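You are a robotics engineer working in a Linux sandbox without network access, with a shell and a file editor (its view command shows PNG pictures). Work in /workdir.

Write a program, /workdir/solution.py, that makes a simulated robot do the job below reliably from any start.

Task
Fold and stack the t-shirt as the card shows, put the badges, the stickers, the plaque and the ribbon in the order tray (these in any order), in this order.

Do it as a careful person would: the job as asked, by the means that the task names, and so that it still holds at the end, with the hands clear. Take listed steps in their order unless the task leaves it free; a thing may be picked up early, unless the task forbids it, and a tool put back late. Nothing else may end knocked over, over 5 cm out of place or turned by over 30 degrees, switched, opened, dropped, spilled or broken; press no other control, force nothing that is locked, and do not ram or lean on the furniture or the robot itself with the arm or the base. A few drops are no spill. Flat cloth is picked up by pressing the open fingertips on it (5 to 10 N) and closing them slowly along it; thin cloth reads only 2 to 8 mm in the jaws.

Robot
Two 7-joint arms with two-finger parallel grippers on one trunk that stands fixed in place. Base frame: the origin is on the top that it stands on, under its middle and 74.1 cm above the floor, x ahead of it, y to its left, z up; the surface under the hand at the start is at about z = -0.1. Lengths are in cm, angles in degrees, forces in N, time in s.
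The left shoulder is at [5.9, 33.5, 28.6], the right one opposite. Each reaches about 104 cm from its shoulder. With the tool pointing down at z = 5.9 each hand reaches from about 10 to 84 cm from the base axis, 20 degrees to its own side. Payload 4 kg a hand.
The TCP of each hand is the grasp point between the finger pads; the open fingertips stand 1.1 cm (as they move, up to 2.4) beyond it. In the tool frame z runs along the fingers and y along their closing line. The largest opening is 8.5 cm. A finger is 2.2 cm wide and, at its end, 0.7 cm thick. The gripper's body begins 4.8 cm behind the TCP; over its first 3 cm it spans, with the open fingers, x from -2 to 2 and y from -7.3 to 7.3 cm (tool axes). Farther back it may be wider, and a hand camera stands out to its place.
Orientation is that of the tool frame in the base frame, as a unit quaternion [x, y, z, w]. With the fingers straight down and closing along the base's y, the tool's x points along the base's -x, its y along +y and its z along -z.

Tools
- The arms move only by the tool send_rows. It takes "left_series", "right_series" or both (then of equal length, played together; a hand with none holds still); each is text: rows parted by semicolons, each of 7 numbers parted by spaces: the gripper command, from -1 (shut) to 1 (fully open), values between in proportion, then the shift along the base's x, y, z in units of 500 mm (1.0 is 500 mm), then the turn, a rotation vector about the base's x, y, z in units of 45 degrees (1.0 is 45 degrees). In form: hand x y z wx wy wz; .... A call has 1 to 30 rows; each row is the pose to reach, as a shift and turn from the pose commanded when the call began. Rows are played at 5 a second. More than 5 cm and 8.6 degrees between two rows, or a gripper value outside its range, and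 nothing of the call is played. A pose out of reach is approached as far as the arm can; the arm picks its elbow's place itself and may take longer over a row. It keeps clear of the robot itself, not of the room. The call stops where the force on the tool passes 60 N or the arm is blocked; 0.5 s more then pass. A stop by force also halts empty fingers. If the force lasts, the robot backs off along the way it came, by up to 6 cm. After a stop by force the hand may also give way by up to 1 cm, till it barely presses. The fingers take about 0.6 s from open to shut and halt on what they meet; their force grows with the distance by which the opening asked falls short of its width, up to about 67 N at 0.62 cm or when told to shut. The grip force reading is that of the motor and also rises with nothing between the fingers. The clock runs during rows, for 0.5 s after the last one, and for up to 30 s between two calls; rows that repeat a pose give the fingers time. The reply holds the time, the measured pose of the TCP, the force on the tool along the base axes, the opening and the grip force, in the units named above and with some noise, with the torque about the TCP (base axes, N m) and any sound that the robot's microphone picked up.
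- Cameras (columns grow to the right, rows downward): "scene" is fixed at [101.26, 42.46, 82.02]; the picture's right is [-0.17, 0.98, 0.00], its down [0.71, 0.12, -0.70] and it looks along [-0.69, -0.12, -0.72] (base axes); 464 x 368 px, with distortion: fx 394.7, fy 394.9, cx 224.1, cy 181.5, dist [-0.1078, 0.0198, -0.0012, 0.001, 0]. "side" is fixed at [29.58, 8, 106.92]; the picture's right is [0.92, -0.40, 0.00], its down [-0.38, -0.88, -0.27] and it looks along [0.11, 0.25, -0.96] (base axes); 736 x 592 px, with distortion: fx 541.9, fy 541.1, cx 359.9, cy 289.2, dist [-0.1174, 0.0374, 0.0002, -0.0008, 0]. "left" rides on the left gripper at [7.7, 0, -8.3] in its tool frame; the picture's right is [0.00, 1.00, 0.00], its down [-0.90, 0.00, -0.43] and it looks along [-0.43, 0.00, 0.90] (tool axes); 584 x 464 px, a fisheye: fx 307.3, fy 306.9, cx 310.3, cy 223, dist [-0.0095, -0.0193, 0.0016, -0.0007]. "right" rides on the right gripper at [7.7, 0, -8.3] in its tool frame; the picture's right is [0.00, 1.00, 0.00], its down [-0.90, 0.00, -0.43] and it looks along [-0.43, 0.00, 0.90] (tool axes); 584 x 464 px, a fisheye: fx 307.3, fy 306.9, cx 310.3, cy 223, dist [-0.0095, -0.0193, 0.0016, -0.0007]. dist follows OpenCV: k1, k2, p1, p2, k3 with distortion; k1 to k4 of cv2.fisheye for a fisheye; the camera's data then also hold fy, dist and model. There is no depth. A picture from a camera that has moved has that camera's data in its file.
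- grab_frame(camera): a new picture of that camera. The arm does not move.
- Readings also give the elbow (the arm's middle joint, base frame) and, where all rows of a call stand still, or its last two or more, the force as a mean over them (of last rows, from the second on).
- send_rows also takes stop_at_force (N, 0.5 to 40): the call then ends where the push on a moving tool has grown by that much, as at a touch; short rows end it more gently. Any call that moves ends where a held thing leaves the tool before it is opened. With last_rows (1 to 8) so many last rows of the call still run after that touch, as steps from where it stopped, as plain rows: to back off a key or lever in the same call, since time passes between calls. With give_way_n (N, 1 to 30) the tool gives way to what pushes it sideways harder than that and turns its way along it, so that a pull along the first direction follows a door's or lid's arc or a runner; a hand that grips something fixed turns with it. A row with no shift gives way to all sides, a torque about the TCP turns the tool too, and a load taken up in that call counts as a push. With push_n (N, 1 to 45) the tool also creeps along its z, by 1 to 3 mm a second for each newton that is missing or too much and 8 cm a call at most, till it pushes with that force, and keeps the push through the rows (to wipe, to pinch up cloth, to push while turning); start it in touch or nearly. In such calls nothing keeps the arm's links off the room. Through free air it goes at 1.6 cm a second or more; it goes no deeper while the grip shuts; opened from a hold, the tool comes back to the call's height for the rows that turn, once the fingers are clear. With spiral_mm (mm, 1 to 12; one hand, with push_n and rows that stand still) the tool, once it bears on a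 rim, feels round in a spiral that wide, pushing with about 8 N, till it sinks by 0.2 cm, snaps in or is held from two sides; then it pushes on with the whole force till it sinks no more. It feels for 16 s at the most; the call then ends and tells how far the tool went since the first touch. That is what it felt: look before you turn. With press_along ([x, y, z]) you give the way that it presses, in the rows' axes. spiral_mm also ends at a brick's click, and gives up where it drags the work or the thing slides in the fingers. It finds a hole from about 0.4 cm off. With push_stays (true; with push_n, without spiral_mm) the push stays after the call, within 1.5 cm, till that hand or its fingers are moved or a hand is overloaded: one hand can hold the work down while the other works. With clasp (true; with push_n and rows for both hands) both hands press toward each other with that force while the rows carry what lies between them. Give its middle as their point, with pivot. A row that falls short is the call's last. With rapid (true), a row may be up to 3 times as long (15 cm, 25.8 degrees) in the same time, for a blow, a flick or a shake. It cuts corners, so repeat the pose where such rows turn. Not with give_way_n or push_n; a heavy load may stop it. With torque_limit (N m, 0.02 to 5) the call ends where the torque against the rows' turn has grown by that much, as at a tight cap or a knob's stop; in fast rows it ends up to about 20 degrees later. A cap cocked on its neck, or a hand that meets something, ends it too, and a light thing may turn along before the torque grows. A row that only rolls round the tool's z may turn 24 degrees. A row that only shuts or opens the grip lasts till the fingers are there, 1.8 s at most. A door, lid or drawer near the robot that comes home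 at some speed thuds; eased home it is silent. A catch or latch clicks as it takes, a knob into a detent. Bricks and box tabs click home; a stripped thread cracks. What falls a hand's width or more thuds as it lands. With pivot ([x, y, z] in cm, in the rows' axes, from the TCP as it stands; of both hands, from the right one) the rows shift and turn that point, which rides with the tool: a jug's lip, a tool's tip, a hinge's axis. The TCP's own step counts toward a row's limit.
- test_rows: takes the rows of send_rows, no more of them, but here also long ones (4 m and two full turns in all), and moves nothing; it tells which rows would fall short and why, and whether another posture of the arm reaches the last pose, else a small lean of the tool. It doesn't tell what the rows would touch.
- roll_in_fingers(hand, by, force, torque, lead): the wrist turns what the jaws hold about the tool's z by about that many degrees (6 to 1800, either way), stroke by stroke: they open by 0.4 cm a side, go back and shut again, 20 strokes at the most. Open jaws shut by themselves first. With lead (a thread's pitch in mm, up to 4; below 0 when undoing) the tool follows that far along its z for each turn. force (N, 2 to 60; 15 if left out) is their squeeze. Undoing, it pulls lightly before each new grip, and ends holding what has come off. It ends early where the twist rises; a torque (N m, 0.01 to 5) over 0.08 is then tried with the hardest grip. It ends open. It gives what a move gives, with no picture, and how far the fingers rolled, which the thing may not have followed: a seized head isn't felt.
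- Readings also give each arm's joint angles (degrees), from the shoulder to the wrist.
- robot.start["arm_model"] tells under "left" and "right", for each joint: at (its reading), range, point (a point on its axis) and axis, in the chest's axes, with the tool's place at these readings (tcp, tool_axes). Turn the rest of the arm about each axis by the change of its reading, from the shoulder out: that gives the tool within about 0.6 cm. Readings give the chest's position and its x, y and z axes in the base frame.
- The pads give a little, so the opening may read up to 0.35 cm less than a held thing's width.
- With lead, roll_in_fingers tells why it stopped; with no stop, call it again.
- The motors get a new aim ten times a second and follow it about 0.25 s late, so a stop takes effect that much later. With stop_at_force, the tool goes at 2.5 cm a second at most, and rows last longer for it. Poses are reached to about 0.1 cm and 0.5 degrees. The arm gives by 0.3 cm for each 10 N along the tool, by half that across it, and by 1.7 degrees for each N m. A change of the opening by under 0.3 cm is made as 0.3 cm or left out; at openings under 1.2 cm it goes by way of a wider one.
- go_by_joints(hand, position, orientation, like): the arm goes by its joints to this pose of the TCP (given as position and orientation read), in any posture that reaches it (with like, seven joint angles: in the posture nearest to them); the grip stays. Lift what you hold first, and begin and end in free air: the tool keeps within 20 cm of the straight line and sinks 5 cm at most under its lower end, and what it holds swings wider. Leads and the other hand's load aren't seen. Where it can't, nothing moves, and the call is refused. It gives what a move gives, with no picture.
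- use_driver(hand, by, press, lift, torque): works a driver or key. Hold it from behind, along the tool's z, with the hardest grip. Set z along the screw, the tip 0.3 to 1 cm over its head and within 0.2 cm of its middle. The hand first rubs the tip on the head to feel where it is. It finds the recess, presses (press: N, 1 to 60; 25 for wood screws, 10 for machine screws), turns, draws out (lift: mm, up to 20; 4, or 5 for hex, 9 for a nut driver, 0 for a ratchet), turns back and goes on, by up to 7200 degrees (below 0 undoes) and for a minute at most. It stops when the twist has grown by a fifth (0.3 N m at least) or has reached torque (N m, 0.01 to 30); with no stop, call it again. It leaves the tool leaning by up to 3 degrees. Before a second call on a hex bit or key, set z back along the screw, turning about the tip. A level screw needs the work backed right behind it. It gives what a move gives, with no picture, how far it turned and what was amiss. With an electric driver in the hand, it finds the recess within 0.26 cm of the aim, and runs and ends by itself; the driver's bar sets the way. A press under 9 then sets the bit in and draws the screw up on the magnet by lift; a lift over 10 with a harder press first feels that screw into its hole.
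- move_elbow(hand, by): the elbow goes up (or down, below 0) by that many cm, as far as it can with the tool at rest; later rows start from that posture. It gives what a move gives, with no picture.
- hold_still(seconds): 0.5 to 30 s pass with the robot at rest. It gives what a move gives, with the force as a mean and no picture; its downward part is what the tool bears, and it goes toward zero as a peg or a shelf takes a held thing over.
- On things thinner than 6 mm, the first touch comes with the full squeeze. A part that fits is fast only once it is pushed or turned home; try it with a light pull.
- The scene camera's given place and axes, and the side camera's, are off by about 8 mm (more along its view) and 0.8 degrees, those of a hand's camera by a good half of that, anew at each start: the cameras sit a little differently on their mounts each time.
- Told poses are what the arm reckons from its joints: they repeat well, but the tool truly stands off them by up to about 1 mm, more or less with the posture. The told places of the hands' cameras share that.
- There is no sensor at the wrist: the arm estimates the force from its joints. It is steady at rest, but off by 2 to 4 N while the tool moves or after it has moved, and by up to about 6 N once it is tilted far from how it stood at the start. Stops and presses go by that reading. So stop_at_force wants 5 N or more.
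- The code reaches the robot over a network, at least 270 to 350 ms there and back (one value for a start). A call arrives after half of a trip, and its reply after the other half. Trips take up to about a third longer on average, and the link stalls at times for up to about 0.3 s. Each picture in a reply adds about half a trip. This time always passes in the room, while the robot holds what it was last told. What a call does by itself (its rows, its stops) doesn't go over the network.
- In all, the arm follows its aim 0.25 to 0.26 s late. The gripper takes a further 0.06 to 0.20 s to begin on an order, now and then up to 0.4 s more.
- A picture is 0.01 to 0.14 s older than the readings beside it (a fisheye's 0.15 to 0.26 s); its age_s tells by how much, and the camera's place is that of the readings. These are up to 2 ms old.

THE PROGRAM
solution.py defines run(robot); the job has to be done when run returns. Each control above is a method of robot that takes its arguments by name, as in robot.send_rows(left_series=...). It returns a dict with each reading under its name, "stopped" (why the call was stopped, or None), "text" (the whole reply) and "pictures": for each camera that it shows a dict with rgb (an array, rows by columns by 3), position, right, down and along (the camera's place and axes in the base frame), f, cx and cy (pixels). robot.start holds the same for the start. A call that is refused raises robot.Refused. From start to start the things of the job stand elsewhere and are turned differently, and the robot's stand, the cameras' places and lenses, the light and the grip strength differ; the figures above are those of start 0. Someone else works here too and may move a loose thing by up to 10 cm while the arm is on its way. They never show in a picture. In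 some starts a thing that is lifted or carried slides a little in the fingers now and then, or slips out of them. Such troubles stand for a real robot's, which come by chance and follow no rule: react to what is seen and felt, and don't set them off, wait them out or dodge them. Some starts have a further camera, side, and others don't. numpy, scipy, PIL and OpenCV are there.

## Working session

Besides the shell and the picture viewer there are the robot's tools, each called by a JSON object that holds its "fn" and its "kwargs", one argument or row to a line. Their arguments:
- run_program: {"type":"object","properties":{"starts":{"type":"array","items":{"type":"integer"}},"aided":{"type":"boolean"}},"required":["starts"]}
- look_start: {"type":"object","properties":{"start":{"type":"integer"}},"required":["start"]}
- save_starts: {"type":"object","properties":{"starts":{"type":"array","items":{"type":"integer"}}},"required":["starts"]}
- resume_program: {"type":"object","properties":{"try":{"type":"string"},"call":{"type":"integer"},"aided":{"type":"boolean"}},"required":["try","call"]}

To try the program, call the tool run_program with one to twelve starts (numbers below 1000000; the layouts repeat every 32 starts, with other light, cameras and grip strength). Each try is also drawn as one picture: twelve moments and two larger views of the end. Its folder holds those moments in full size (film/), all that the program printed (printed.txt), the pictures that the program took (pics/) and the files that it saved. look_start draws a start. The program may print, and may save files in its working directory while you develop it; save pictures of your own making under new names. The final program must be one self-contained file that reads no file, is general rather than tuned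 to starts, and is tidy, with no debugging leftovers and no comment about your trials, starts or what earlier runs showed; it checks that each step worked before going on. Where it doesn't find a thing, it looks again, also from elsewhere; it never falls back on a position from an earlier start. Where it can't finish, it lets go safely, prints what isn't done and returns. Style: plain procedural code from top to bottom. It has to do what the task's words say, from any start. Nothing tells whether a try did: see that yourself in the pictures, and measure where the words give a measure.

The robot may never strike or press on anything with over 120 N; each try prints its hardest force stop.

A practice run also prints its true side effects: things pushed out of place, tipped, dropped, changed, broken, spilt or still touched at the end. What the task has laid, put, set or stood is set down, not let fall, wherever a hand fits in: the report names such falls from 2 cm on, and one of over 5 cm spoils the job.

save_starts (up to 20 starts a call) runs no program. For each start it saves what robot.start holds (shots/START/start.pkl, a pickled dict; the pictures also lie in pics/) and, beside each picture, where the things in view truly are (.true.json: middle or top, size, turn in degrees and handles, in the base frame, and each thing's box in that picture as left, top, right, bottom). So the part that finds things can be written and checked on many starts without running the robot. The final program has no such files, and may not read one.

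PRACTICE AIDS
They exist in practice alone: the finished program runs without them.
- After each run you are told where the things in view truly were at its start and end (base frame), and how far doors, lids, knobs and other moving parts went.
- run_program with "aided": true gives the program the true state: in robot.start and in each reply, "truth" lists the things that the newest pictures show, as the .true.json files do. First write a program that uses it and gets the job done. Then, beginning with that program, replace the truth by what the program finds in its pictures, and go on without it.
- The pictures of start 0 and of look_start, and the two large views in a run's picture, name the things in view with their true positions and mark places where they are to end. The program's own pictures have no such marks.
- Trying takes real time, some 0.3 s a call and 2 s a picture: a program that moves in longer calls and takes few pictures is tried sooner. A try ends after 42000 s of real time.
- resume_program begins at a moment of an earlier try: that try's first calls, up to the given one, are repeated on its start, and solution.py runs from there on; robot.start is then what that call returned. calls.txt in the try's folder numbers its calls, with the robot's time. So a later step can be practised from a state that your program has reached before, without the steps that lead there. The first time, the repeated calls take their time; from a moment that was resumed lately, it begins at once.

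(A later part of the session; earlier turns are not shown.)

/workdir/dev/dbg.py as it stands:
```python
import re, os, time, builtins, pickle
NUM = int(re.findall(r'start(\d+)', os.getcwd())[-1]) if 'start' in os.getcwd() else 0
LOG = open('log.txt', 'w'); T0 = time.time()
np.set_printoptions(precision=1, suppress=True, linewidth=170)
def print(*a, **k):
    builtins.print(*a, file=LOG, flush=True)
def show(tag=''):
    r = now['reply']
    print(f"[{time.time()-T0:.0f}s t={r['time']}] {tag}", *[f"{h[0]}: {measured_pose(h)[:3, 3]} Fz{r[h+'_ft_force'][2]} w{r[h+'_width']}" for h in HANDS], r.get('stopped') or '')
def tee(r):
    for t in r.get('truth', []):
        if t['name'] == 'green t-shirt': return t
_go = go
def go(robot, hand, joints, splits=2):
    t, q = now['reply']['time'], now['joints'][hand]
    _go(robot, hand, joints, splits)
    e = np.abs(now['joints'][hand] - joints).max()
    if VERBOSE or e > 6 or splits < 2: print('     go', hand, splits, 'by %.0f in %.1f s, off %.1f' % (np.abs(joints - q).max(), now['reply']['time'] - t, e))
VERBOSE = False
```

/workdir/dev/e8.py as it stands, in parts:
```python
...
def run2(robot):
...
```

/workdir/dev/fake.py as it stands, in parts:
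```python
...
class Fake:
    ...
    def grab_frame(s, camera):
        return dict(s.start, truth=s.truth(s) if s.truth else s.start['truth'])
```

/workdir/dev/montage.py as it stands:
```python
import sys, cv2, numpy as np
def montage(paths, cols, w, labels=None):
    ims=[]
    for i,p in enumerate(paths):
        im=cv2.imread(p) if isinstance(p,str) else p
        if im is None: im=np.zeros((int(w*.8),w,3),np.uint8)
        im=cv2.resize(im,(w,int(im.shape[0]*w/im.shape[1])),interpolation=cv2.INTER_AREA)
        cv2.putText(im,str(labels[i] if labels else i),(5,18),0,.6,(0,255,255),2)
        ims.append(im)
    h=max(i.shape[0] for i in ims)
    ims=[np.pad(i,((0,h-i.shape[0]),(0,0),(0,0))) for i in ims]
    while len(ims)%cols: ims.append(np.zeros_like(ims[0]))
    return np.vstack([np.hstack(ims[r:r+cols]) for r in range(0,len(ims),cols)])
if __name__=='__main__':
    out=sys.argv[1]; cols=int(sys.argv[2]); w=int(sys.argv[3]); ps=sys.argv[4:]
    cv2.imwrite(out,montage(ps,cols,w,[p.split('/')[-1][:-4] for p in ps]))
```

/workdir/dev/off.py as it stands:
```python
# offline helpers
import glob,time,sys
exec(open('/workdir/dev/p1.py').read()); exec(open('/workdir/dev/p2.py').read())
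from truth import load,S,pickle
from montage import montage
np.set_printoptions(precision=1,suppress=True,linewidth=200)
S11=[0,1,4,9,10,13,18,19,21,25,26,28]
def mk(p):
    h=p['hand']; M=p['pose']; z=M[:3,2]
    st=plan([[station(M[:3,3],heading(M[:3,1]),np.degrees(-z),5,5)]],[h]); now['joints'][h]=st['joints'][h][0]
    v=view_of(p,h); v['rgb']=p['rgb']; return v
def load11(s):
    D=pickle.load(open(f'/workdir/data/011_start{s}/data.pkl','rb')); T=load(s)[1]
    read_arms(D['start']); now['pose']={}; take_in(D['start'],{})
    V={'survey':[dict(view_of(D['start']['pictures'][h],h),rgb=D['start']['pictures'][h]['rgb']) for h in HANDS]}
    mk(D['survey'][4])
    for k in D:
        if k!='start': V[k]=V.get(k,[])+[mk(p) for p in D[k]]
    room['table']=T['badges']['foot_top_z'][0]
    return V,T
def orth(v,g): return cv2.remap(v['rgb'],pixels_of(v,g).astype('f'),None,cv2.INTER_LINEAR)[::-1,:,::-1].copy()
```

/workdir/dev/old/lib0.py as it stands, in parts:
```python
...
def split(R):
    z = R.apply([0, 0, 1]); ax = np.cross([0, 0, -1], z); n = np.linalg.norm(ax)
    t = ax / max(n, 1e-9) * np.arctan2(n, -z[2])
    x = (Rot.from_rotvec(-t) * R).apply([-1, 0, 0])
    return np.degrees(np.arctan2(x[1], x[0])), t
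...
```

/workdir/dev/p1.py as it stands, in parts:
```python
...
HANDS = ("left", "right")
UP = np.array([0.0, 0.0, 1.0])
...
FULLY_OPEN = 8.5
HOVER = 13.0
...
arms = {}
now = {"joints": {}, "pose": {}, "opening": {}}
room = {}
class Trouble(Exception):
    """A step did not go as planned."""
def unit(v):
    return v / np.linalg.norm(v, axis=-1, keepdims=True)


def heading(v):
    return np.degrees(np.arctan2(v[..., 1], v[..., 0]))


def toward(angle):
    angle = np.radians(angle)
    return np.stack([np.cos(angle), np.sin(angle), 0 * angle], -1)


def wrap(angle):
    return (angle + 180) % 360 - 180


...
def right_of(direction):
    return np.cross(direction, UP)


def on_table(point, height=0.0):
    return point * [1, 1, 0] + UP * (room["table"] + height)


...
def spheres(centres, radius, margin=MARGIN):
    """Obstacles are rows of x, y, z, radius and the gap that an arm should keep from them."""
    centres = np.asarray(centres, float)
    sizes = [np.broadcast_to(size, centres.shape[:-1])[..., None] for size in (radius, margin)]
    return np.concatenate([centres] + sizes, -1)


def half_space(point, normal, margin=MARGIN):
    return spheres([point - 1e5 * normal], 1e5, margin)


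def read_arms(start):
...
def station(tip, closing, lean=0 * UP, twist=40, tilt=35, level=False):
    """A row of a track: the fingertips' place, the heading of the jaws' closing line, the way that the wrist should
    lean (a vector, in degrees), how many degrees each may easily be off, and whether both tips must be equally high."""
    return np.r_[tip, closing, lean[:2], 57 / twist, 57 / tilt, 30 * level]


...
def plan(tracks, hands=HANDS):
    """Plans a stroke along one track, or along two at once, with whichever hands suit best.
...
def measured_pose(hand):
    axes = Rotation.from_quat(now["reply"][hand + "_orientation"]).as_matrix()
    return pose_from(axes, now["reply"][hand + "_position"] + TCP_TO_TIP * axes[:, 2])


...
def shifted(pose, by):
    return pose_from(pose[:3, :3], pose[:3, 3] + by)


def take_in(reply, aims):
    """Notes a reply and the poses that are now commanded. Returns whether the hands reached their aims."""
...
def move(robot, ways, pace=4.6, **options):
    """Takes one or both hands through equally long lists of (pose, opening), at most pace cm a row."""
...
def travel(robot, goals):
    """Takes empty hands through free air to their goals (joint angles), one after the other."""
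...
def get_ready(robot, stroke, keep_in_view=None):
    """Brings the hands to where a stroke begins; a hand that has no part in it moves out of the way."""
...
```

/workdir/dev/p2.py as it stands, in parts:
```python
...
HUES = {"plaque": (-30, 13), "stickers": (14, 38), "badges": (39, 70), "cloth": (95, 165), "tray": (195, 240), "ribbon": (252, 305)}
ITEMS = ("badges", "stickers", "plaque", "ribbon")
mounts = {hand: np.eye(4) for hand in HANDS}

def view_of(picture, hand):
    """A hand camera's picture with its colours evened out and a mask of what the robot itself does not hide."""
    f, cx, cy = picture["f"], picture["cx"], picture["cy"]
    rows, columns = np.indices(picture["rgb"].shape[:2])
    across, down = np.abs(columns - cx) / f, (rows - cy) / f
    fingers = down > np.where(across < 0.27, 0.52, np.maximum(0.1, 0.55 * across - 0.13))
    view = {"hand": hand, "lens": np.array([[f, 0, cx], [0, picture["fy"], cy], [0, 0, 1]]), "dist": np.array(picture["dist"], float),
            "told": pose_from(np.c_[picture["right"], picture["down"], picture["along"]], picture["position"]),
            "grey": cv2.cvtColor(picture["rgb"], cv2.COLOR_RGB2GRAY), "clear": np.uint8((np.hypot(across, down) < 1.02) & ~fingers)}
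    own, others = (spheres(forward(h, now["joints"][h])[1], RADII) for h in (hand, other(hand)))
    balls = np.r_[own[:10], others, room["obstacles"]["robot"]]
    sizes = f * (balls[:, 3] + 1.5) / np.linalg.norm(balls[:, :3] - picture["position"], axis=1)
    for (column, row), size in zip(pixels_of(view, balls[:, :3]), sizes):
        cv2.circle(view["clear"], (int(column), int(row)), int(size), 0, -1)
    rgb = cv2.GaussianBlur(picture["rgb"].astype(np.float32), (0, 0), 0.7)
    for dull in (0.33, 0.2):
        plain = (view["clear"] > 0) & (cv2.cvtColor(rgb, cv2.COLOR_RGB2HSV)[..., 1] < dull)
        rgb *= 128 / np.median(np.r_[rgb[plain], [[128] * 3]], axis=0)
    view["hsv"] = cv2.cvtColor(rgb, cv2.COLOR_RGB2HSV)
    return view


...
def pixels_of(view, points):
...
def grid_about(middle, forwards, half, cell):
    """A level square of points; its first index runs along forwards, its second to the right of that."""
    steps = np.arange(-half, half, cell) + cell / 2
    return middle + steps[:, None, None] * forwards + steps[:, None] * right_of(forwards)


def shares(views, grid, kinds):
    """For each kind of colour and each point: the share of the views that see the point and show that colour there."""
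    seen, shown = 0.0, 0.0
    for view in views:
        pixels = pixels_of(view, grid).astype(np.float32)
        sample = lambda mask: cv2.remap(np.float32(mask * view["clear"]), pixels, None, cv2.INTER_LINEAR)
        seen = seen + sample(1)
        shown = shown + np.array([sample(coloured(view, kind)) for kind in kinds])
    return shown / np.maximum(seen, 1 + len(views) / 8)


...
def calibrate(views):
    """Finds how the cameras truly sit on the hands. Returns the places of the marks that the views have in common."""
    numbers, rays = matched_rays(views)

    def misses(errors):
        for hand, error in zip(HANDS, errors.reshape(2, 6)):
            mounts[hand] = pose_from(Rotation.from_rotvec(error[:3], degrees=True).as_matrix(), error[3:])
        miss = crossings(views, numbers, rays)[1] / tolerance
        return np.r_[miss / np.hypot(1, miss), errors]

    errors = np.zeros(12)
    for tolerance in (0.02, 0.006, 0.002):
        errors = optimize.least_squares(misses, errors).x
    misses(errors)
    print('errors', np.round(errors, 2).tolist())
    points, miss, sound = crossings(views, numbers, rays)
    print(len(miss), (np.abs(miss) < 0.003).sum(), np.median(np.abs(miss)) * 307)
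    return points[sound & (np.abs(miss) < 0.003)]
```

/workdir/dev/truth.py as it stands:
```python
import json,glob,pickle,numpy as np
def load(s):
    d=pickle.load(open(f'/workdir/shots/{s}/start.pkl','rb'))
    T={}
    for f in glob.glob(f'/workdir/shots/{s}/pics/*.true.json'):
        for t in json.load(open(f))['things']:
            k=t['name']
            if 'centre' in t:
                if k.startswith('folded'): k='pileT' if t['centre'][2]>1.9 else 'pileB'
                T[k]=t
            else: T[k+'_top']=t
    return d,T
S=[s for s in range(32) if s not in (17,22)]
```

View /workdir/dev/a.png

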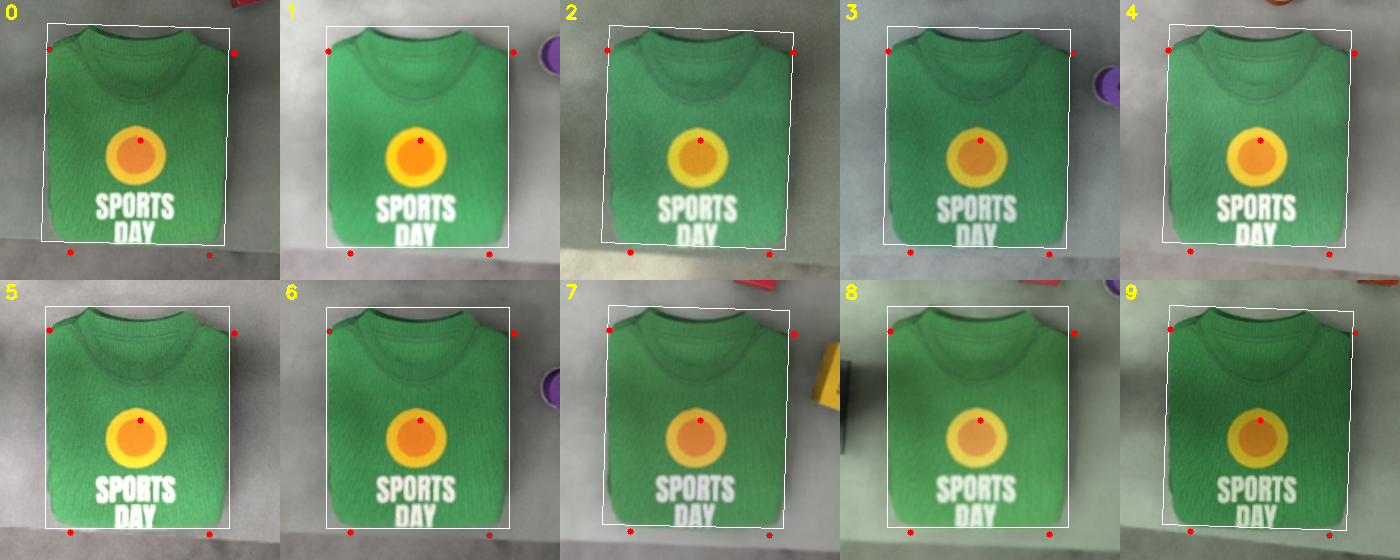

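```bash
cd /workdir/dev; python3 - <<'EOF'
s=open('p2.py').read()
s=s.replace('''    fingers = down > np.where(across < 0.27, 0.52, np.maximum(0.1, 0.55 * across - 0.13))
''','''    fingers = down > np.where(across < 0.27, 0.52, np.maximum(0.1, 0.55 * across - 0.13)) * (now["opening"][hand] > 8)
''')
s=s.replace('''    """For each kind of colour and each point: the share of the views that see the point and show that colour there."""''','''    """For each kind of colour, the share of the views that show it at each point; and which points are seen at all."""''')
s=s.replace("return shown / np.maximum(seen, 1 + len(views) / 8)","return shown / np.maximum(seen, max(len(views) / 4.5, 1)), seen > 0.99")
s=s.replace("""    print('errors', np.round(errors, 2).tolist())
""","").replace("""    print(len(miss), (np.abs(miss) < 0.003).sum(), np.median(np.abs(miss)) * 307)
""","")
s=s.replace('''ITEMS = ("badges", "stickers", "plaque", "ribbon")
''','')
open('p2.py','w').write(s)
s=open('p1.py').read()
s=s.replace('now = {"joints": {}, "pose": {}, "opening": {}}','now = {"joints": {}, "pose": {}, "opening": dict.fromkeys(HANDS, FULLY_OPEN)}')
open('p1.py','w').write(s)
EOF
cat > p3.py <<'EOF'


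# ---------------------------------------------------------------- finding the things

ITEMS = ("badges", "plaque", "stickers", "ribbon")
# For each thing: its kind of colour, the least and the most area that it covers, and the height of its outline.
LOOKS = {"shirt": ("cloth", 120, 2000, 0.4), "pile": ("cloth", 250, 700, 3.0), "tray": ("tray", 200, 600, 3.1),
         "badges": ("badges", 8, 70, 2.8), "plaque": ("plaque", 6, 70, 2.0), "stickers": ("stickers", 8, 45, 3.2),
         "ribbon": ("ribbon", 7, 45, 2.6)}
things = {}


def patches(mask, grid):
    mask = cv2.morphologyEx(np.uint8(mask), cv2.MORPH_CLOSE, np.ones((3, 3)))
    return [grid[c[:, 0, 1], c[:, 0, 0]] for c in cv2.findContours(mask, cv2.RETR_EXTERNAL, cv2.CHAIN_APPROX_NONE)[0] if len(c) > 12]


def hull_of(outline):
    return cv2.convexHull(np.float32(outline[:, :2]))


def area_of(outline):
    return cv2.contourArea(hull_of(outline))


def distance_from(outline, points):
    """How far points lie outside the convex hull of an outline; below 0 inside."""
    corners = hull_of(outline)[:, 0]
    sides = unit(np.roll(corners, -1, 0) - corners)
    normals = np.c_[sides[:, 1], -sides[:, 0]]
    return (points[..., :2] @ normals.T - (normals * corners).sum(1)).max(-1)


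def box_of(outline):
    """Middle, direction of the long side, length and width of the tightest rectangle round an outline."""
    middle, sides, angle = cv2.minAreaRect(hull_of(outline))
    return on_table(np.r_[middle, 0]), toward(np.float64(angle + 90 * (sides[1] > sides[0]))), max(sides), min(sides)


def note_card(marks):
    """The card is the steep plane with the most marks. The arms keep off it and off whatever is behind it."""
    marks = marks[(marks[:, 2] > 3) & (marks[:, 2] < 45) & (np.linalg.norm(marks, axis=1) < 130)]
    if len(marks) < 60:
        return
    a, b, c = marks[np.random.default_rng(0).integers(len(marks), size=(3, 400))]
    normals = unit(np.cross(b - a, c - a) + 1e-9)
    within = (np.abs(marks @ normals.T - (normals * a).sum(1)) < 0.6) & (np.abs(normals[:, 2]) < 0.55)
    marks = marks[within[:, within.sum(0).argmax()]]
    if len(marks) < 60:
        return
    marks = marks[cKDTree(marks).query(marks, 3)[0][:, -1] < 4]
    middle = marks.mean(0)
    normal = np.linalg.svd(marks - middle, full_matrices=False)[2][2]
    back = unit(normal * [1, 1, 0]) * np.sign(normal[:2] @ middle[:2])
    side, slope = right_of(back), UP - back * normal[2] / (normal @ back)
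    across = (marks - middle) @ side
    foot = middle - slope * middle[2] + np.outer(np.linspace(across.min() - 2, across.max() + 2, 12), side)
    room["back"], room["card"] = back, np.r_[foot - 2.5 * back, foot + 20 * back]
    room["obstacles"]["card"] = spheres(np.concatenate([foot + slope * z + 2.5 * back for z in np.linspace(2, 28, 7)]), 3.2)
    room["obstacles"]["wall"] = half_space(foot[0] + 32 * slope, -back)


def note_things(views):
    """Picks the things out of the patches of colour on which the views agree."""
    def candidates(name):
        kind, least, most, height = LOOKS[name]
        grid = grid_about(on_table(25 * toward(0), min(height, 1.5)), toward(0), 95, 0.4)
        found = [p for p in patches(shares(views, grid, [kind])[0][0] > 0.6, grid) if least < area_of(p) < most]
        within_reach = lambda p: min(np.linalg.norm(p.mean(0) - arms[hand]["foot"]) for hand in HANDS) < 80
        return [p for p in found if within_reach(p) and box_of(p)[2] < 4 * box_of(p)[3]
                and (p.mean(0) - room["card"][0]) @ room["back"] < 10]

    cloth = candidates("shirt")
    if len(cloth) >= 2:
        things["pile"] = max(cloth, key=lambda p: area_of(p) / np.prod(box_of(p)[2:]))
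        things["shirt"] = max((p for p in cloth if p is not things["pile"]), key=area_of)
        for name in ("tray",) + ITEMS:
            found = [p for p in candidates(name) if min(distance_from(c, p.mean(0)) for c in cloth) > 0]
            if found:
                things[name] = min(found, key=lambda p: np.linalg.norm(p.mean(0) - things["pile"].mean(0)))


def survey(robot):
    """Looks all round with both hands, from further places if need be. Returns the views."""
    views = [view_of(robot.start["pictures"][hand], hand) for hand in HANDS if hand in robot.start["pictures"]]
    between = np.mean([now["pose"][hand][1, 3] for hand in HANDS])
    for ahead, aside, height in ((30, between, 36), (36, between / 3, 42), (28, 1.4 * between, 42)):
        rounds = {}
        for hand, sign in zip(HANDS, (1, -1)):
            spot = np.array([ahead, aside + 19 * sign, height])
            rolls = np.array([135, 45, -45, -135]) * np.sign(now["joints"][hand][6] + 1e-6) * arms[hand]["sense"]
            leans = np.array([[0, 0], [-14, 0], [0, 0], [-8, -10 * sign]])
            rounds[hand] = plan([[station(spot, heading(spot - arms[hand]["foot"]) - 90 + roll, lean) for roll, lean in zip(rolls, leans)]], [hand])
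        rounds = {hand: stroke for hand, stroke in rounds.items() if stroke["cost"] < 10}
        travel(robot, {hand: stroke["joints"][hand][0] for hand, stroke in rounds.items()})
        for hand, stroke in rounds.items():
            for poses in np.split(stroke["poses"][hand], stroke["marks"][:-1] + 1):
                move(robot, {hand: [(pose, FULLY_OPEN) for pose in poses]})
                views.append(snap(robot, hand))
        note_card(calibrate(views))
        if "card" in room:
            note_things(views)
        if len(things) == len(LOOKS):
            return views
    raise Trouble("not found: " + ", ".join(name for name in LOOKS if name not in things))


def open_hands(robot, hands=HANDS):
    ways = {hand: [(now["pose"][hand], FULLY_OPEN)] for hand in hands if now["opening"][hand] < FULLY_OPEN}
    if ways:
        move(robot, ways)


def trace(views, name, height=None):
    """A thing's outline near its last known place, and which of its points border on what is not seen."""
    kind, least, most, usual = LOOKS[name]
    last, _, length, _ = box_of(things[name])
    grid = grid_about(on_table(last, height or usual), toward(0), length / 2 + 16, 0.1 if name in ITEMS else 0.15)
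    (share,), seen = shares(views, grid, [kind])
    found = [p for p in patches(share > (0.75 if len(views) > 1 else 0.5), grid) if least / 2 < area_of(p) < most]
    if name != "pile":
        found = [p for p in found if distance_from(things["pile"], p.mean(0)) > -1]
    if not found:
        return None, None
    outline = min(found, key=lambda p: (np.linalg.norm(p.mean(0) - last) + 10) / area_of(p))
    rim = grid[seen & ~ndimage.binary_erosion(seen, iterations=2)]
    return outline, cKDTree(rim).query(outline)[0] < 0.2


def look_at(robot, name, above, height=None):
    """Measures a thing's outline from above, with further looks until all of it is seen. Returns the views."""
    last, lengthwise, _, _ = box_of(things[name])
    views, aim = [], last
    open_hands(robot)
    for attempt in range(6):
        strokes = [plan([[station(on_table(aim, above), heading(lengthwise) + turn, twist=120, tilt=15)]]) for turn in (0, 90)]
        stroke = strokes[int(strokes[0]["cost"] > strokes[1]["cost"] + (-0.5 if attempt % 2 else 0.5))]
        if stroke["cost"] < 20:
            get_ready(robot, stroke)
            views.append(snap(robot, *stroke["joints"]))
        outline, cut = trace(views, name, height) if views else (None, None)
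        if outline is None:
            views, aim, above = [], last + 10 * toward(137.0 * attempt), min(above + 6, 42)
        elif cut.sum() > 2 and len(views) < 3:
            aim = (outline.mean(0) + outline[cut][cut.sum() // 2]) / 2
        else:
            things[name] = outline
            return views
    raise Trouble(f"the {name} cannot be found")


def leeway_on_table(points):
    """How far points are from all that stands on the table, except the shirt. The table is known to reach
    as far as things stand on it."""
    ring = toward(np.arange(0, 360, 30))
    standing = [things[name] for name in things if name != "shirt"] + [5.2 * ring] + [arms[h]["foot"] + 6.2 * ring for h in HANDS]
    axes = np.array([room["back"], -room["back"], right_of(room["back"]), -right_of(room["back"])])
    edges = (np.concatenate(standing + [room["card"][:12] + 6 * room["back"]]) @ axes.T).max(0)
    return np.min([(edges - points @ axes.T).min(-1) + 1] + [distance_from(p, points) for p in standing + [room["card"]]], 0)


def feel_table(robot):
    """Touches a bare spot near the shirt with shut fingers, to learn the table's height."""
    spots = grid_about(things["shirt"].mean(0), toward(0), 30, 2).reshape(-1, 3)
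    bare = np.minimum(leeway_on_table(spots), distance_from(things["shirt"], spots))
    spot = spots[np.argmin(5 * np.maximum(9 - bare, 0) + np.linalg.norm(spots - 32 * toward(0), axis=1))]
    stroke = plan([[station(on_table(spot, height), 0, twist=200, tilt=5) for height in (HOVER + 3, 0)]])
    get_ready(robot, stroke)
    (hand, poses), = stroke["poses"].items()
    move(robot, {hand: [(shifted(poses[-1], 2 * UP), 0)]})
    move(robot, {hand: [(shifted(poses[-1], -2.5 * UP), 0)]}, pace=0.16, stop_at_force=7)
    touched, pose, push = now["reply"]["stopped"], measured_pose(hand), now["reply"][hand + "_ft_force"][2]
    print("touch", hand, pose[:3, 3].tolist(), pose[2, :2].tolist(), push, touched)
    move(robot, {hand: [(shifted(pose, UP), 0), (poses[0], FULLY_OPEN)]})
    if not touched:
        raise Trouble("the table was not felt")
    room["table"] = pose[2, 3] - abs(pose[2, 0])
EOF
cat > p4.py <<'EOF'


# ---------------------------------------------------------------- strokes with the cloth

def pinch_stations(spot, closing):
    return [station(on_table(spot, HOVER + 1), closing, twist=25, tilt=25), station(on_table(spot), closing, twist=15, tilt=15, level=True)]


def laying_tracks(spots, inwards, drawn_in, ends, way, hang, lean, drag=0.0, last_height=0.8):
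    """Two hands pinch the cloth at spots, lift it (moving by drawn_in) till it hangs free, carry it over and lay it
    down along way, so that they finish at ends."""
    spots, ends = on_table(np.array(spots)), np.array(ends)
    first, last = spots[1] - spots[0], ends[1] - ends[0]
    turn = wrap(heading(last) - heading(first))
    lifted, ready = spots.mean(0) + drawn_in, ends.mean(0) - way * (hang + drag) + UP * (hang + 3.5)
    lifted[2] = ready[2]
    over = (lifted + ready) / 2
    over[0] = max(over[0], 30 * min(np.linalg.norm(ready - lifted) / 40, 1))
    path = [(spots.mean(0) + (lifted - spots.mean(0)) * [0.3, 0.3, 0.45], 0, 0, 0), (lifted, 0.15, 1, 0), (over, 0.6, 1, 0), (ready, 1, 1, 0)]
    for back, height, share in ((hang + drag - 0.5, hang - 2, 0), (0.47 * hang, 0.44 * hang, 0.5), (1, last_height + 1.2, 1), (0, last_height, 1), (-3, HOVER + 1, 0.7)):
        path.append((ends.mean(0) - way * back + UP * height, 1, 1, share))
    tracks = []
    for sign, spot, inward in zip((-0.5, 0.5), spots, inwards):
        tracks.append(pinch_stations(spot, heading(inward)))
        for middle, turned, spread, share in path:
            span = np.linalg.norm(first) + spread * (np.linalg.norm(last) - np.linalg.norm(first))
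            tip = middle + sign * span * toward(heading(first) + turned * turn)
            tracks[-1].append(station(tip, heading(inward) + turned * turn, way * lean * share, 50 - 25 * share, 50 - 20 * share))
    return tracks


def folding_tracks(spots, ends, rise, last_height):
    """Two hands pinch the cloth at spots and take it over to ends in an arc."""
    tracks = []
    for spot, end in zip(spots, ends):
        way = (end - spot) * [1, 1, 0]
        arc = [on_table(spot + way * along, last_height + np.linalg.norm(way) * rise * up)
               for along, up in ((0.12, 0.55), (0.4, 1), (0.72, 0.8), (0.95, 0.25), (1, 0))]
        arc.append(on_table(end + 3 * unit(way), HOVER + 1))
        tracks.append(pinch_stations(spot, heading(way)) + [station(tip, heading(way), twist=22, tilt=25) for tip in arc])
    return tracks


def shake_out_tracks(tips, hem, forwards):
    across = unit((tips[1] - tips[0]) * [1, 1, 0])
    ends = [hem + forwards * 31 + right_of(forwards) * 18 * sign for sign in (1, -1)]
    return laying_tracks([tips[0] + 4.2 * across, tips[1] - 3.9 * across], [across, -across], 0 * UP, ends, forwards, 29.5, 0)


def hem_lift_tracks(corners, inward, hem, forwards, length):
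    """The first corner is to become the right one."""
    across = unit(corners[1] - corners[0])
    spots = [corners[0] + 2 * inward + 1.5 * across, corners[1] + 2 * inward - 1.5 * across]
    ends = [hem + 1.7 * forwards + right_of(forwards) * sign * (np.linalg.norm(spots[1] - spots[0]) - 1) for sign in (0.5, -0.5)]
    return laying_tracks(spots, [inward] * 2, 18 * inward, ends, -forwards, length - 2, 15, 1.5)


def side_fold_tracks(sleeve, corner, hem, forwards, width):
    outward = right_of(forwards) * np.sign((corner - hem) @ right_of(forwards))
    spots = [sleeve - 2.8 * outward, corner - 2 * outward + 1.6 * forwards]
    ends = [spot - 2 * outward * ((spot - hem) @ outward - crease) for spot, crease in zip(spots, (width / 2 + 0.6, width / 2 - 0.2))]
    return folding_tracks(spots, ends, 0.36, 0.7)


def hem_fold_tracks(corners, collar, forwards):
    """The first corner is the right one."""
    side = right_of(forwards)
    spots = [corner + 2.2 * forwards - 2 * sign * side for corner, sign in zip(corners, (1, -1))]
    ends = [collar - HEM_SHORT * forwards + side * sign * ((spots[0] - spots[1]) @ side) for sign in (0.5, -0.5)]
    return folding_tracks(spots, ends, 0.42, 1.3)


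HEM_SHORT, GRIP_IN, GRIP_HALF, GRIP_OPEN, STACK_LEAN, STACK_DRAG, STACK_END = 4.6, 4.2, 6.5, 4.0, 30, 0.0, 1.6


def stacking_tracks(fold, forwards, length, pile):
    """Takes the packet by both shoulders and lays it down the other way up, fold on fold with the pile."""
    hang = length - GRIP_IN
    spots = [fold + hang * forwards + GRIP_HALF * sign * right_of(forwards) for sign in (1, -1)]
    ends = [pile["fold"] + UP * pile["height"] + hang * pile["forwards"] - GRIP_HALF * sign * right_of(pile["forwards"]) for sign in (1, -1)]
    return laying_tracks(spots, [-forwards] * 2, -0.7 * hang * forwards, ends, pile["forwards"], hang, STACK_LEAN, STACK_DRAG, STACK_END)


def seated(pose, opening, by=0 * UP):
    """A step of a way at which the lower fingertip, not the middle between the tips, is at the pose's height."""
    return shifted(pose, by + UP * (abs(pose[2, 0]) + abs(pose[2, 1]) * (opening / 2 + 0.5))), opening


def holding(hand):
    return now["reply"][hand + "_width"] > 0.06


def carry_cloth(robot, tracks, opening, pace):
    """Runs a two-handed stroke. Returns False, with the cloth left where it lay, if a hand has not got hold of it."""
    stroke = plan(tracks)
    print("stroke cost %.1f" % stroke["cost"], stroke["index"], *[np.degrees(np.arccos(-stroke["poses"][h][stroke["marks"], 2, 2])).round() for h in HANDS])
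    get_ready(robot, stroke)
    first, last = stroke["marks"][[1, -2]]
    pinch, give_up, carry, release = {}, {}, {}, {}
    for hand, poses in stroke["poses"].items():
        inward = poses[first, :3, 1] * np.sign(poses[first, :3, 1] @ toward(tracks[stroke["index"][hand]][1][3])) * [1, 1, 0]
        closing = [(opening, 1.3), (opening, -0.12), (opening, -0.15), (0.72 * opening, -0.15), (1.3, -0.12), (0, -0.09), (0, -0.05), (0, 0), (0, 1.2)]
        pinch[hand] = [seated(poses[first], width, UP * height - inward * width / 2) for width, height in [(opening, 7)] + closing]
        give_up[hand] = [pinch[hand][1], pinch[hand][0], (poses[0], opening)]
        carry[hand] = [seated(pose, 0) for pose in poses[first + 1:last + 1]]
        away = unit((poses[-1] - poses[last])[:3, 3] * [1, 1, 0])
        release[hand] = [seated(poses[last], 2, away * along + UP * up) for along, up in ((0.1, 0), (0.5, 0), (1, 0.1), (2, 0.8), (3, 1.5))]
        release[hand].append((poses[-1], 2))
    move(robot, pinch)
    show("pinched")
    if not all(map(holding, HANDS)):
        move(robot, give_up)
        return False
    move(robot, carry, pace)
    show("carried")
    move(robot, release)
    return True


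# ---------------------------------------------------------------- the shirt

def print_on(views, outline):
    """The points within an outline of cloth that show the print's yellow or orange, and those that show its white."""
    grid = grid_about(outline.mean(0), toward(0), 30, 0.2)
    (yellow, orange, green), seen = shares(views, grid, ["badges", "stickers", "cloth"])
    within = seen & (distance_from(outline, grid) < -1)
    return grid[within & (yellow + orange > 0.5)], grid[within & (yellow + orange + green < 0.3)]


def measure_pile(robot):
    views = look_at(robot, "pile", 25)
    middle, forwards, length, width = box_of(things["pile"])
    logo, letters = print_on(views, things["pile"])
    if min(len(logo), len(letters)) < 50:
        raise Trouble("the print on the pile is not to be seen")
    forwards = max((forwards, -forwards, right_of(forwards), -right_of(forwards)), key=lambda way: way @ (logo.mean(0) - letters.mean(0)))
    length, width = np.ptp(things["pile"] @ forwards), np.ptp(things["pile"] @ right_of(forwards))
    return {"fold": middle - forwards * length / 2, "forwards": forwards, "length": length, "width": width, "height": 3.7, "logo": logo.mean(0)}


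def best_place(rectangles, strokes_at):
    """Finds the middle of the hem and the direction of the collar for which the rectangles (from, to, half width)
    lie on bare table and the strokes are easy."""
    cells = grid_about(on_table(35 * toward(0)), toward(0), 80, 1)
    leeway = leeway_on_table(cells)
    middles = cells[::2, ::2][leeway[::2, ::2] > 10]
    shape = np.concatenate([np.mgrid[a:b:12j, -half:half:13j].reshape(2, -1).T for a, b, half in rectangles])
    options = []
    for forwards in toward(heading(room["back"]) + np.arange(0, 360, 12)):
        hems = middles - 22 * forwards
        covered = hems[:, None] + shape @ [forwards, right_of(forwards)] - cells[0, 0]
        least = ndimage.map_coordinates(leeway, [covered[..., 0], -covered[..., 1]], order=1, cval=-9).min(1)
        costs = 0.5 * np.maximum(4.5 - least, 0) ** 2 + np.linalg.norm(middles - 40 * toward(0), axis=1) / 30
        for _ in range(3):
            k = np.argmin(costs)
            options.append((costs[k], hems[k], forwards, least[k]))
            costs[np.linalg.norm(hems - hems[k], axis=1) < 5] = np.inf
    best = (60, None, None)
    for cost, hem, forwards, least in sorted(options, key=lambda option: option[0]):
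        parts = [least]
        for tracks in strokes_at(hem, forwards):
            if cost < best[0]:
                parts.append(plan(tracks)["cost"])
                cost += parts[-1]
        if cost < best[0]:
            best, bp = (cost, hem, forwards), parts
    if best[1] is None:
        raise Trouble("there is no room to lay out the shirt")
    print("place %.1f" % best[0], best[1], heading(best[2]).round(), np.array(bp))
    return best[1:]


def hem_corners_at(hem, forwards, width):
    return [hem + right_of(forwards) * width * sign for sign in (0.5, -0.5)]


def folding_place(pile):
    length, width = 2 * pile["length"], pile["width"]

    def strokes_at(hem, forwards):
        yield stacking_tracks(hem + forwards * length / 2, forwards, length / 2, pile)
        corners = hem_corners_at(hem, forwards, 1.7 * width)
        yield hem_lift_tracks(corners, forwards, hem, forwards, length)
        for corner in corners:
            yield side_fold_tracks(hem + 1.45 * (corner - hem) + 0.7 * length * forwards, corner, hem, forwards, width)
        yield hem_fold_tracks(hem_corners_at(hem, forwards, width), hem + length * forwards, forwards)

    return best_place([(0, length - 5, 0.87 * width), (length - 5, length, 0.45 * width), (0.62 * length, 0.8 * length, 1.22 * width)], strokes_at)


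def extreme(outline, way):
    """Where an outline reaches farthest in a direction."""
    reach = outline @ unit(way)
    return on_table(outline[reach > reach.max() - 0.25].mean(0))


def hem_corners(forwards):
    return [extreme(things["shirt"], sign * right_of(forwards) - forwards) for sign in (1, -1)]


def expect_shirt(hem, forwards, start, end, width):
    things["shirt"] = np.array([corner + forwards * along for corner in hem_corners_at(hem, forwards, width) for along in (start, end)])


def body_axis(outline, forwards, start, end):
    """A point on the middle line between the side edges, level with the outline's near end, and that line's direction."""
    along, across = outline @ forwards, outline @ right_of(forwards)
    levels = along.min() + np.linspace(start, end, 12)
    middles = [(band.min() + band.max()) / 2 for band in (across[np.abs(along - level) < 0.5] for level in levels)]
    line = np.polyfit(levels, middles, 1)
    point = on_table(along.min() * forwards + np.polyval(line, along.min()) * right_of(forwards))
    return point, unit(forwards + line[0] * right_of(forwards))


def fold_shirt(robot, views):
    things["shirt"] = trace(views, "shirt")[0]
    heap = things["shirt"]
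    pile = measure_pile(robot)
    print(pile)
    length, width = 2 * pile["length"], pile["width"]
    hem, forwards = folding_place(pile)
    apart = np.linalg.norm(heap[:, None] - heap, axis=-1)
    tips = sorted(heap[list(np.unravel_index(apart.argmax(), apart.shape))], key=lambda tip: tip @ right_of(room["back"]))
    strokes_at = lambda at, way: [shake_out_tracks(tips, at, way), hem_lift_tracks(hem_corners_at(at + 3 * way, way, 1.7 * width), way, hem, forwards, length)]
    at, way = best_place([(1, 32, 0.87 * width), (26, 32, 1.15 * width)], strokes_at)
    if not carry_cloth(robot, shake_out_tracks(tips, at, way), 4, 4):
        raise Trouble("missed")
    expect_shirt(at, way, 0, 32, 44)
    keep("lay1", look_at(robot, "shirt", 38), at, way)
    corners = hem_corners(way)
    inward = -right_of(unit(corners[0] - corners[1]))
    print("hem", corners, np.linalg.norm(corners[0] - corners[1]))
    if not carry_cloth(robot, hem_lift_tracks(corners, inward, hem, forwards, length), 3, 3.8):
        raise Trouble("missed")
    expect_shirt(hem, forwards, 0, length, 42)
    keep("lay2", look_at(robot, "shirt", 42), hem, forwards)
    hem, forwards = body_axis(things["shirt"], forwards, 4, 20)
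    print("axis", hem, heading(forwards), np.ptp(things["shirt"] @ forwards))
    for k, sign in enumerate((1, -1)):
        outline = things["shirt"]
        sleeve = extreme(outline[(outline - hem) @ forwards > length / 2], sign * right_of(forwards))
        if not carry_cloth(robot, side_fold_tracks(sleeve, hem_corners(forwards)[k], hem, forwards, width), 3.3, 3):
            raise Trouble("missed")
        keep("side", look_at(robot, "shirt", 36), hem, forwards)
    hem, forwards = body_axis(things["shirt"], forwards, 3, length - 6)
    collar = hem + forwards * ((things["shirt"] - hem) @ forwards).max()
    if not carry_cloth(robot, hem_fold_tracks(hem_corners(forwards), collar, forwards), 3.5, 3):
        raise Trouble("missed")
    expect_shirt(hem, forwards, length / 2, length, width)
    keep("hem", look_at(robot, "shirt", 25, 0.9), hem, forwards)
    fold, forwards = body_axis(things["shirt"], forwards, 3, 17)
    size = ((things["shirt"] - fold) @ forwards).max()
    print("packet", fold, heading(forwards), size, np.ptp(things["shirt"] @ right_of(forwards)))
    if not carry_cloth(robot, stacking_tracks(fold, forwards, size, pile), GRIP_OPEN, 3):
        raise Trouble("missed")
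    keep("end", look_at(robot, "pile", 27, 4.8), pile["fold"] - 11 * pile["forwards"], pile["forwards"])
EOF
cat > p5.py <<'EOF'


# ---------------------------------------------------------------- the order tray

TIP_HEIGHT = 0.7
CARRY_HEIGHT = 4.7


def finger_points(middle, closing, opening):
    """Points that cover both fingers, seen from above."""
    across, along = np.meshgrid([-1.1, 0, 1.1], np.outer([-1, 1], opening / 2 + np.array([0, 1.3])).ravel())
    return middle + along.reshape(-1, 1) * toward(closing) + across.reshape(-1, 1) * toward(closing + 90)


def grips_on(name):
    """Ways to grip an item, the roomiest first: the fingers' leeway, the heading of the closing line, the item's width."""
    middle, lengthwise, length, width = box_of(things[name])
    is_round = area_of(things[name]) < 0.86 * length * width and length < 1.25 * width
    grips = []
    for turn in range(0, 180, 15) if is_round else (90, 0):
        closing = heading(lengthwise) + turn
        size = np.ptp(things[name] @ toward(closing))
        fingers = finger_points(middle, closing, size + 1)
        leeway = min(distance_from(things[n], fingers).min() for n in things if n != name)
        if size < FULLY_OPEN - 0.9:
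            grips.append((min(leeway, 1.5 if is_round or turn else 0.1), closing, size))
    return sorted(grips, reverse=True)


def places_in_tray(name, closing, size, placed):
    """Pairs of a place and a turn at which the item and the fingers fit into the tray, with the most room left over first."""
    middle, lengthwise, length, width = box_of(things["tray"])
    lengthwise = lengthwise * np.sign(lengthwise @ (middle - room["card"].mean(0)))
    centre = box_of(things[name])[0]
    shape = np.r_[things[name][::6], finger_points(centre, closing, size + 0.4), [centre]] - centre
    spots = grid_about(middle, lengthwise, length / 2, 0.5).reshape(-1, 3)
    options = []
    for quarter in range(4):
        turn = wrap(heading(lengthwise) + 90 * quarter - closing)
        covered = spots[:, None] + Rotation.from_euler("z", turn, degrees=True).apply(shape)
        leeway = np.min([-distance_from(things["tray"], covered) - 0.5] + [distance_from(things[n], covered) for n in placed], (0, 2))
        offsets = covered - middle
        costs = 20 * np.maximum(0.8 - leeway, 0) - (offsets @ lengthwise).min(1) - 0.3 * (offsets @ right_of(lengthwise)).min(1)
        options.append((costs.min() + abs(turn) / 100, spots[np.argmin(costs)], turn))
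    return sorted(options, key=lambda option: option[0])


def placing_track(place, closing):
    return [station(on_table(place, height), closing, twist=4, tilt=4) for height in (TIP_HEIGHT + CARRY_HEIGHT, TIP_HEIGHT, HOVER)]


def item_stroke(name, placed):
    middle, options = box_of(things[name])[0], []
    for leeway, closing, size in grips_on(name)[:4]:
        for cost, place, turn in places_in_tray(name, closing, size, placed)[:3]:
            stroke = plan([placing_track(middle, closing)[::-1] + placing_track(place, closing + turn)])
            stroke.update(size=size, opening=min(size + 1 + 2 * np.clip(leeway, 0, 0.6), FULLY_OPEN), turn=turn, place=place)
            options.append((stroke["cost"] + cost - 8 * leeway, stroke))
    if not options:
        raise Trouble(f"the {name} cannot be gripped")
    return min(options, key=lambda option: option[0])[1]


def grip_gently(robot, hand, size):
    """Shuts the fingers in small steps until they press on something. Returns whether they do."""
    for opening in np.arange(size + 0.3, max(size - 1.8, 1.2), -0.32):
        move(robot, {hand: [(now["pose"][hand], opening)] * 2})
        print("   grip %.2f" % opening, now["reply"][hand + "_width"], now["reply"][hand + "_gripper_force"])
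        if now["reply"][hand + "_gripper_force"] > 15:
            return True
    return False


def put_in_tray(robot, name, placed):
    look_at(robot, name, HOVER + 3)
    for _ in range(4):
        stroke, middle = item_stroke(name, placed), box_of(things[name])[0]
        (hand, poses), = stroke["poses"].items()
        get_ready(robot, stroke)
        outline, cut = trace([snap(robot, hand)], name)
        if outline is None or cut.any():
            look_at(robot, name, HOVER + 3)
        elif np.linalg.norm(box_of(outline)[0] - middle) > 0.3:
            things[name] = outline
        else:
            break
    print(name, hand, "cost %.1f" % stroke["cost"], box_of(things[name]), stroke["size"], stroke["opening"], stroke["turn"], stroke["place"])
    _, down, lifted, over, set_down, _ = stroke["marks"]
    move(robot, {hand: [(shifted(poses[down], 4 * UP), stroke["opening"])]})
    move(robot, {hand: [(shifted(poses[down], -0.3 * UP), stroke["opening"])]}, stop_at_force=10)
    if now["reply"]["stopped"] or not grip_gently(robot, hand, stroke["size"]):
        raise Trouble(f"the fingers missed the {name}")
    grip = now["opening"][hand]
    move(robot, {hand: [(pose, grip) for pose in poses[lifted:over + 1]]}, pace=2.5)
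    show("over")
    move(robot, {hand: [(shifted(poses[set_down], -0.6 * UP), grip)]}, pace=0.35, stop_at_force=6)
    show("down")
    loose = now["reply"][hand + "_width"] + 0.9
    move(robot, {hand: [(now["pose"][hand], loose)] * 2 + [(shifted(now["pose"][hand], 4 * UP), loose), (poses[-1], loose)]}, pace=[1, 1, 2, 4])
    things[name] = stroke["place"] + Rotation.from_euler("z", stroke["turn"], degrees=True).apply(things[name] - middle)


def fill_tray(robot):
    placed = []
    for name in ITEMS:
        look_at(robot, name, HOVER + 3)
    while len(placed) < len(ITEMS):
        views = look_at(robot, "tray", 24)
        name = max((n for n in ITEMS if n not in placed), key=lambda n: min(grips_on(n)[0][0], 0.6))
        put_in_tray(robot, name, placed)
        placed.append(name)
    keep("tray", look_at(robot, "tray", 24), box_of(things["tray"])[0] - 22 * room["back"], room["back"])
EOF
cat >> dbg.py <<'EOF'
KEPT = []
def keep(tag, views, at, way):
    out = things.get({'end': 'pile', 'tray': 'tray'}.get(tag, 'shirt'))
    m = at + 22 * way; m[2] = out[0, 2]; g = grid_about(m, way, 28, .14)
    im = np.zeros(g.shape, 'uint8')
    for v in views[::-1]:
        px = pixels_of(v, g).astype('f'); ok = cv2.remap(v['clear'], px, None, 0) > 0
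        im[ok] = cv2.remap(v['rgb'], px, None, 1)[ok]
    im = im[::-1, :, ::-1].copy()
    for p in out[::4]: cv2.circle(im, (int(((p - m) @ right_of(way) + 28) / .14), int((28 - (p - m) @ way) / .14)), 0, (255, 255, 255), -1)
    cv2.imwrite(f'k{len(KEPT):02d}_{tag}.png', im)
    KEPT.append(dict(tag=tag, views=[{k: x for k, x in v.items() if k not in ('hsv', 'grey')} for v in views], at=at, way=way, things=dict(things), room=dict(room), mounts=dict(mounts), time=now['reply']['time']))
    pickle.dump(KEPT, open('kept.pkl', 'wb'))
    show(f'{tag} {len(views)} views'); t = tee(views[-1])
    if t: print('    truth', {k: v for k, v in t.items() if k not in ('name', 'box')})
def snap(robot, hand):
    r = robot.grab_frame(camera=hand)
    return dict(view_of(r['pictures'][hand], hand), rgb=r['pictures'][hand]['rgb'], truth=r.get('truth', []))
def run(robot):
    import traceback
    try: run2(robot)
    except Trouble as e: show('TROUBLE ' + str(e))
    except Exception: print(traceback.format_exc())
EOF
sed -i "s#^exec(open('/workdir/dev/p1.py').*#for f in 'p1 p2 p3 p4 p5'.split(): exec(compile(open(f'/workdir/dev/{f}.py').read(),f+'.py','exec'))#" off.py
cat > t10.py <<'EOF'
exec(open('off.py').read())
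C=pickle.load(open('/tmp/C.pkl','rb')); ims=[]; L=[]
for s in map(int,sys.argv[2:]):
    V,T,P,M,z=C[s]; d=load(s)[0]; room.clear(); read_arms(d); now['pose']={}; take_in(d,{}); mounts.update(M); things.clear(); t0=time.time()
    note_card(P); note_things(V['survey']); room['table']=z
    print(s,len(things),'%.1fs'%(time.time()-t0),*['%.1f'%np.linalg.norm((box_of(things[n])[0]-T[n]['centre'])[:2]) for n in ITEMS])
    def look_at(robot,name,above,height=None):
        vs=V.get('pile',V['survey']); things[name]=trace(vs,name)[0]; return vs
    heap=things['shirt']=trace(V['survey'],'shirt')[0]
    pile=measure_pile(None); length,width=2*pile['length'],pile['width']
    g=grid_about(np.array([30,0,0]),toward(0),75,.3); im=np.uint8(np.clip(leeway_on_table(g)*20+60,0,160)*(leeway_on_table(g)>0))[::-1]; im=cv2.cvtColor(im,8)
    pt=lambda p:(int((75-p[1])/.3),int((105-p[0])/.3))
    def draw(h,f,R,c):
        for a,b,w in R: cv2.polylines(im,[np.array([pt(h+f*x+right_of(f)*y) for x,y in((a,w),(b,w),(b,-w),(a,-w))])],1,c,1)
    try:
        hem,forwards=folding_place(pile); draw(hem,forwards,[(0,39,16),(39,44,8),(27,35,22)],(0,255,0))
        apart=np.linalg.norm(heap[:,None]-heap,axis=-1)
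        tips=sorted(heap[list(np.unravel_index(apart.argmax(),apart.shape))],key=lambda tip:tip@right_of(room['back'])); cv2.arrowedLine(im,pt(tips[0]),pt(tips[1]),(0,0,255),2)
        at,way=best_place([(1,32,.87*width),(26,32,1.15*width)],lambda at,way:[shake_out_tracks(tips,at,way),hem_lift_tracks(hem_corners_at(at+3*way,way,1.7*width),way,hem,forwards,length)])
        draw(at,way,[(1,32,16),(26,32,21)],(0,255,255))
    except Trouble as e: print(e)
    print('   %.0fs'%(time.time()-t0)); ims.append(im[90:420]); L.append(s)
cv2.imwrite(sys.argv[1],montage(ims,3,450,L))
EOF
export OMP_NUM_THREADS=1 OPENBLAS_NUM_THREADS=1; (python3 t10.py a.png 0 1 4 9 10 13 > /tmp/o1 2>&1 &  python3 t10.py b.png 18 19 21 25 26 28 > /tmp/o2 2>&1; wait); cat /tmp/o1 /tmp/o2; python3 -c "
import cv2,numpy as np; cv2.imwrite('a.png',np.vstack([cv2.imread('a.png'),cv2.imread('b.png')]))"
```

```text
0 7 1.4s 0.1 0.2 0.1 0.2
place 21.4 [19.2 26.6 -0.1] -73.0 [1.4 3.4 2.  6.5 0.7 3.3]
place 6.8 [17.  22.8 -0.1] -61.0 [4.5 4.3 2.1]
   32s
1 7 1.0s 0.3 0.4 0.3 0.2
place 22.2 [ 5.1 -4.5  0. ] -33.0 [1.5 1.2 2.  6.4 2.9 4.5]
place 3.4 [29.5  3.1  0. ] -117.0 [3.9 0.4 2. ]
   22s
4 7 1.2s 0.2 0.0 0.1 0.3
place 33.2 [ 11.3 -26.   -0.2] 62.0 [0.9 3.9 3.9 5.8 3.4 9.2]
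place 6.0 [ 37.8 -18.7  -0.2] 146.0 [3.7 3.3 1.7]
   33s
9 7 1.1s 0.2 0.1 0.1 0.2
place 31.5 [ 12.9 -26.7  -0.2] 67.0 [0.8 3.7 2.6 4.7 5.9 7. ]
place 11.9 [ 36.1 -18.9  -0.2] 139.0 [1.7 6.1 1.2]
   30s
10 7 1.0s 0.0 0.1 0.3 0.4
place 8.5 [ 45.  -26.1   0. ] 135.0 [2.4 4.1 0.4 0.1 0.2 0.8]
place 1.4 [46.6 -4.7  0. ] -141.0 [4.5 0.2 0.4]
   14s
13 7 1.1s 0.2 0.2 0.1 0.1
place 21.3 [ 45.7 -23.4  -0.3] 137.0 [-0.4  4.8  0.3  2.7  0.2  0.7]
place 4.3 [11.3  0.4 -0.3] -43.0 [4.  2.9 0.6]
   29s
Traceback (most recent call last):
  File "/workdir/dev/t10.py", line 6, in <module>
    print(s,len(things),'%.1fs'%(time.time()-t0),*['%.1f'%np.linalg.norm((box_of(things[n])[0]-T[n]['centre'])[:2]) for n in ITEMS])
                                                                                 ~~~~~~^^^
KeyError: 'plaque'Traceback (most recent call last):
  File "<string>", line 2, in <module>
    import cv2,numpy as np; cv2.imwrite('a.png',np.vstack([cv2.imread('a.png'),cv2.imread('b.png')]))
                                                ~~~~~~~~~^^^^^^^^^^^^^^^^^^^^^^^^^^^^^^^^^^^^^^^^^^^
    return _nx.concatenate(arrs, 0, dtype=dtype, casting=casting)
           ~~~~~~~~~~~~~~~^^^^^^^^^^^^^^^^^^^^^^^^^^^^^^^^^^^^^^^
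ValueError: all the input array dimensions except for the concatenation axis must match exactly, but along dimension 1, the array at index 0 has size 1350 and the array at index 1 has size 1500
```

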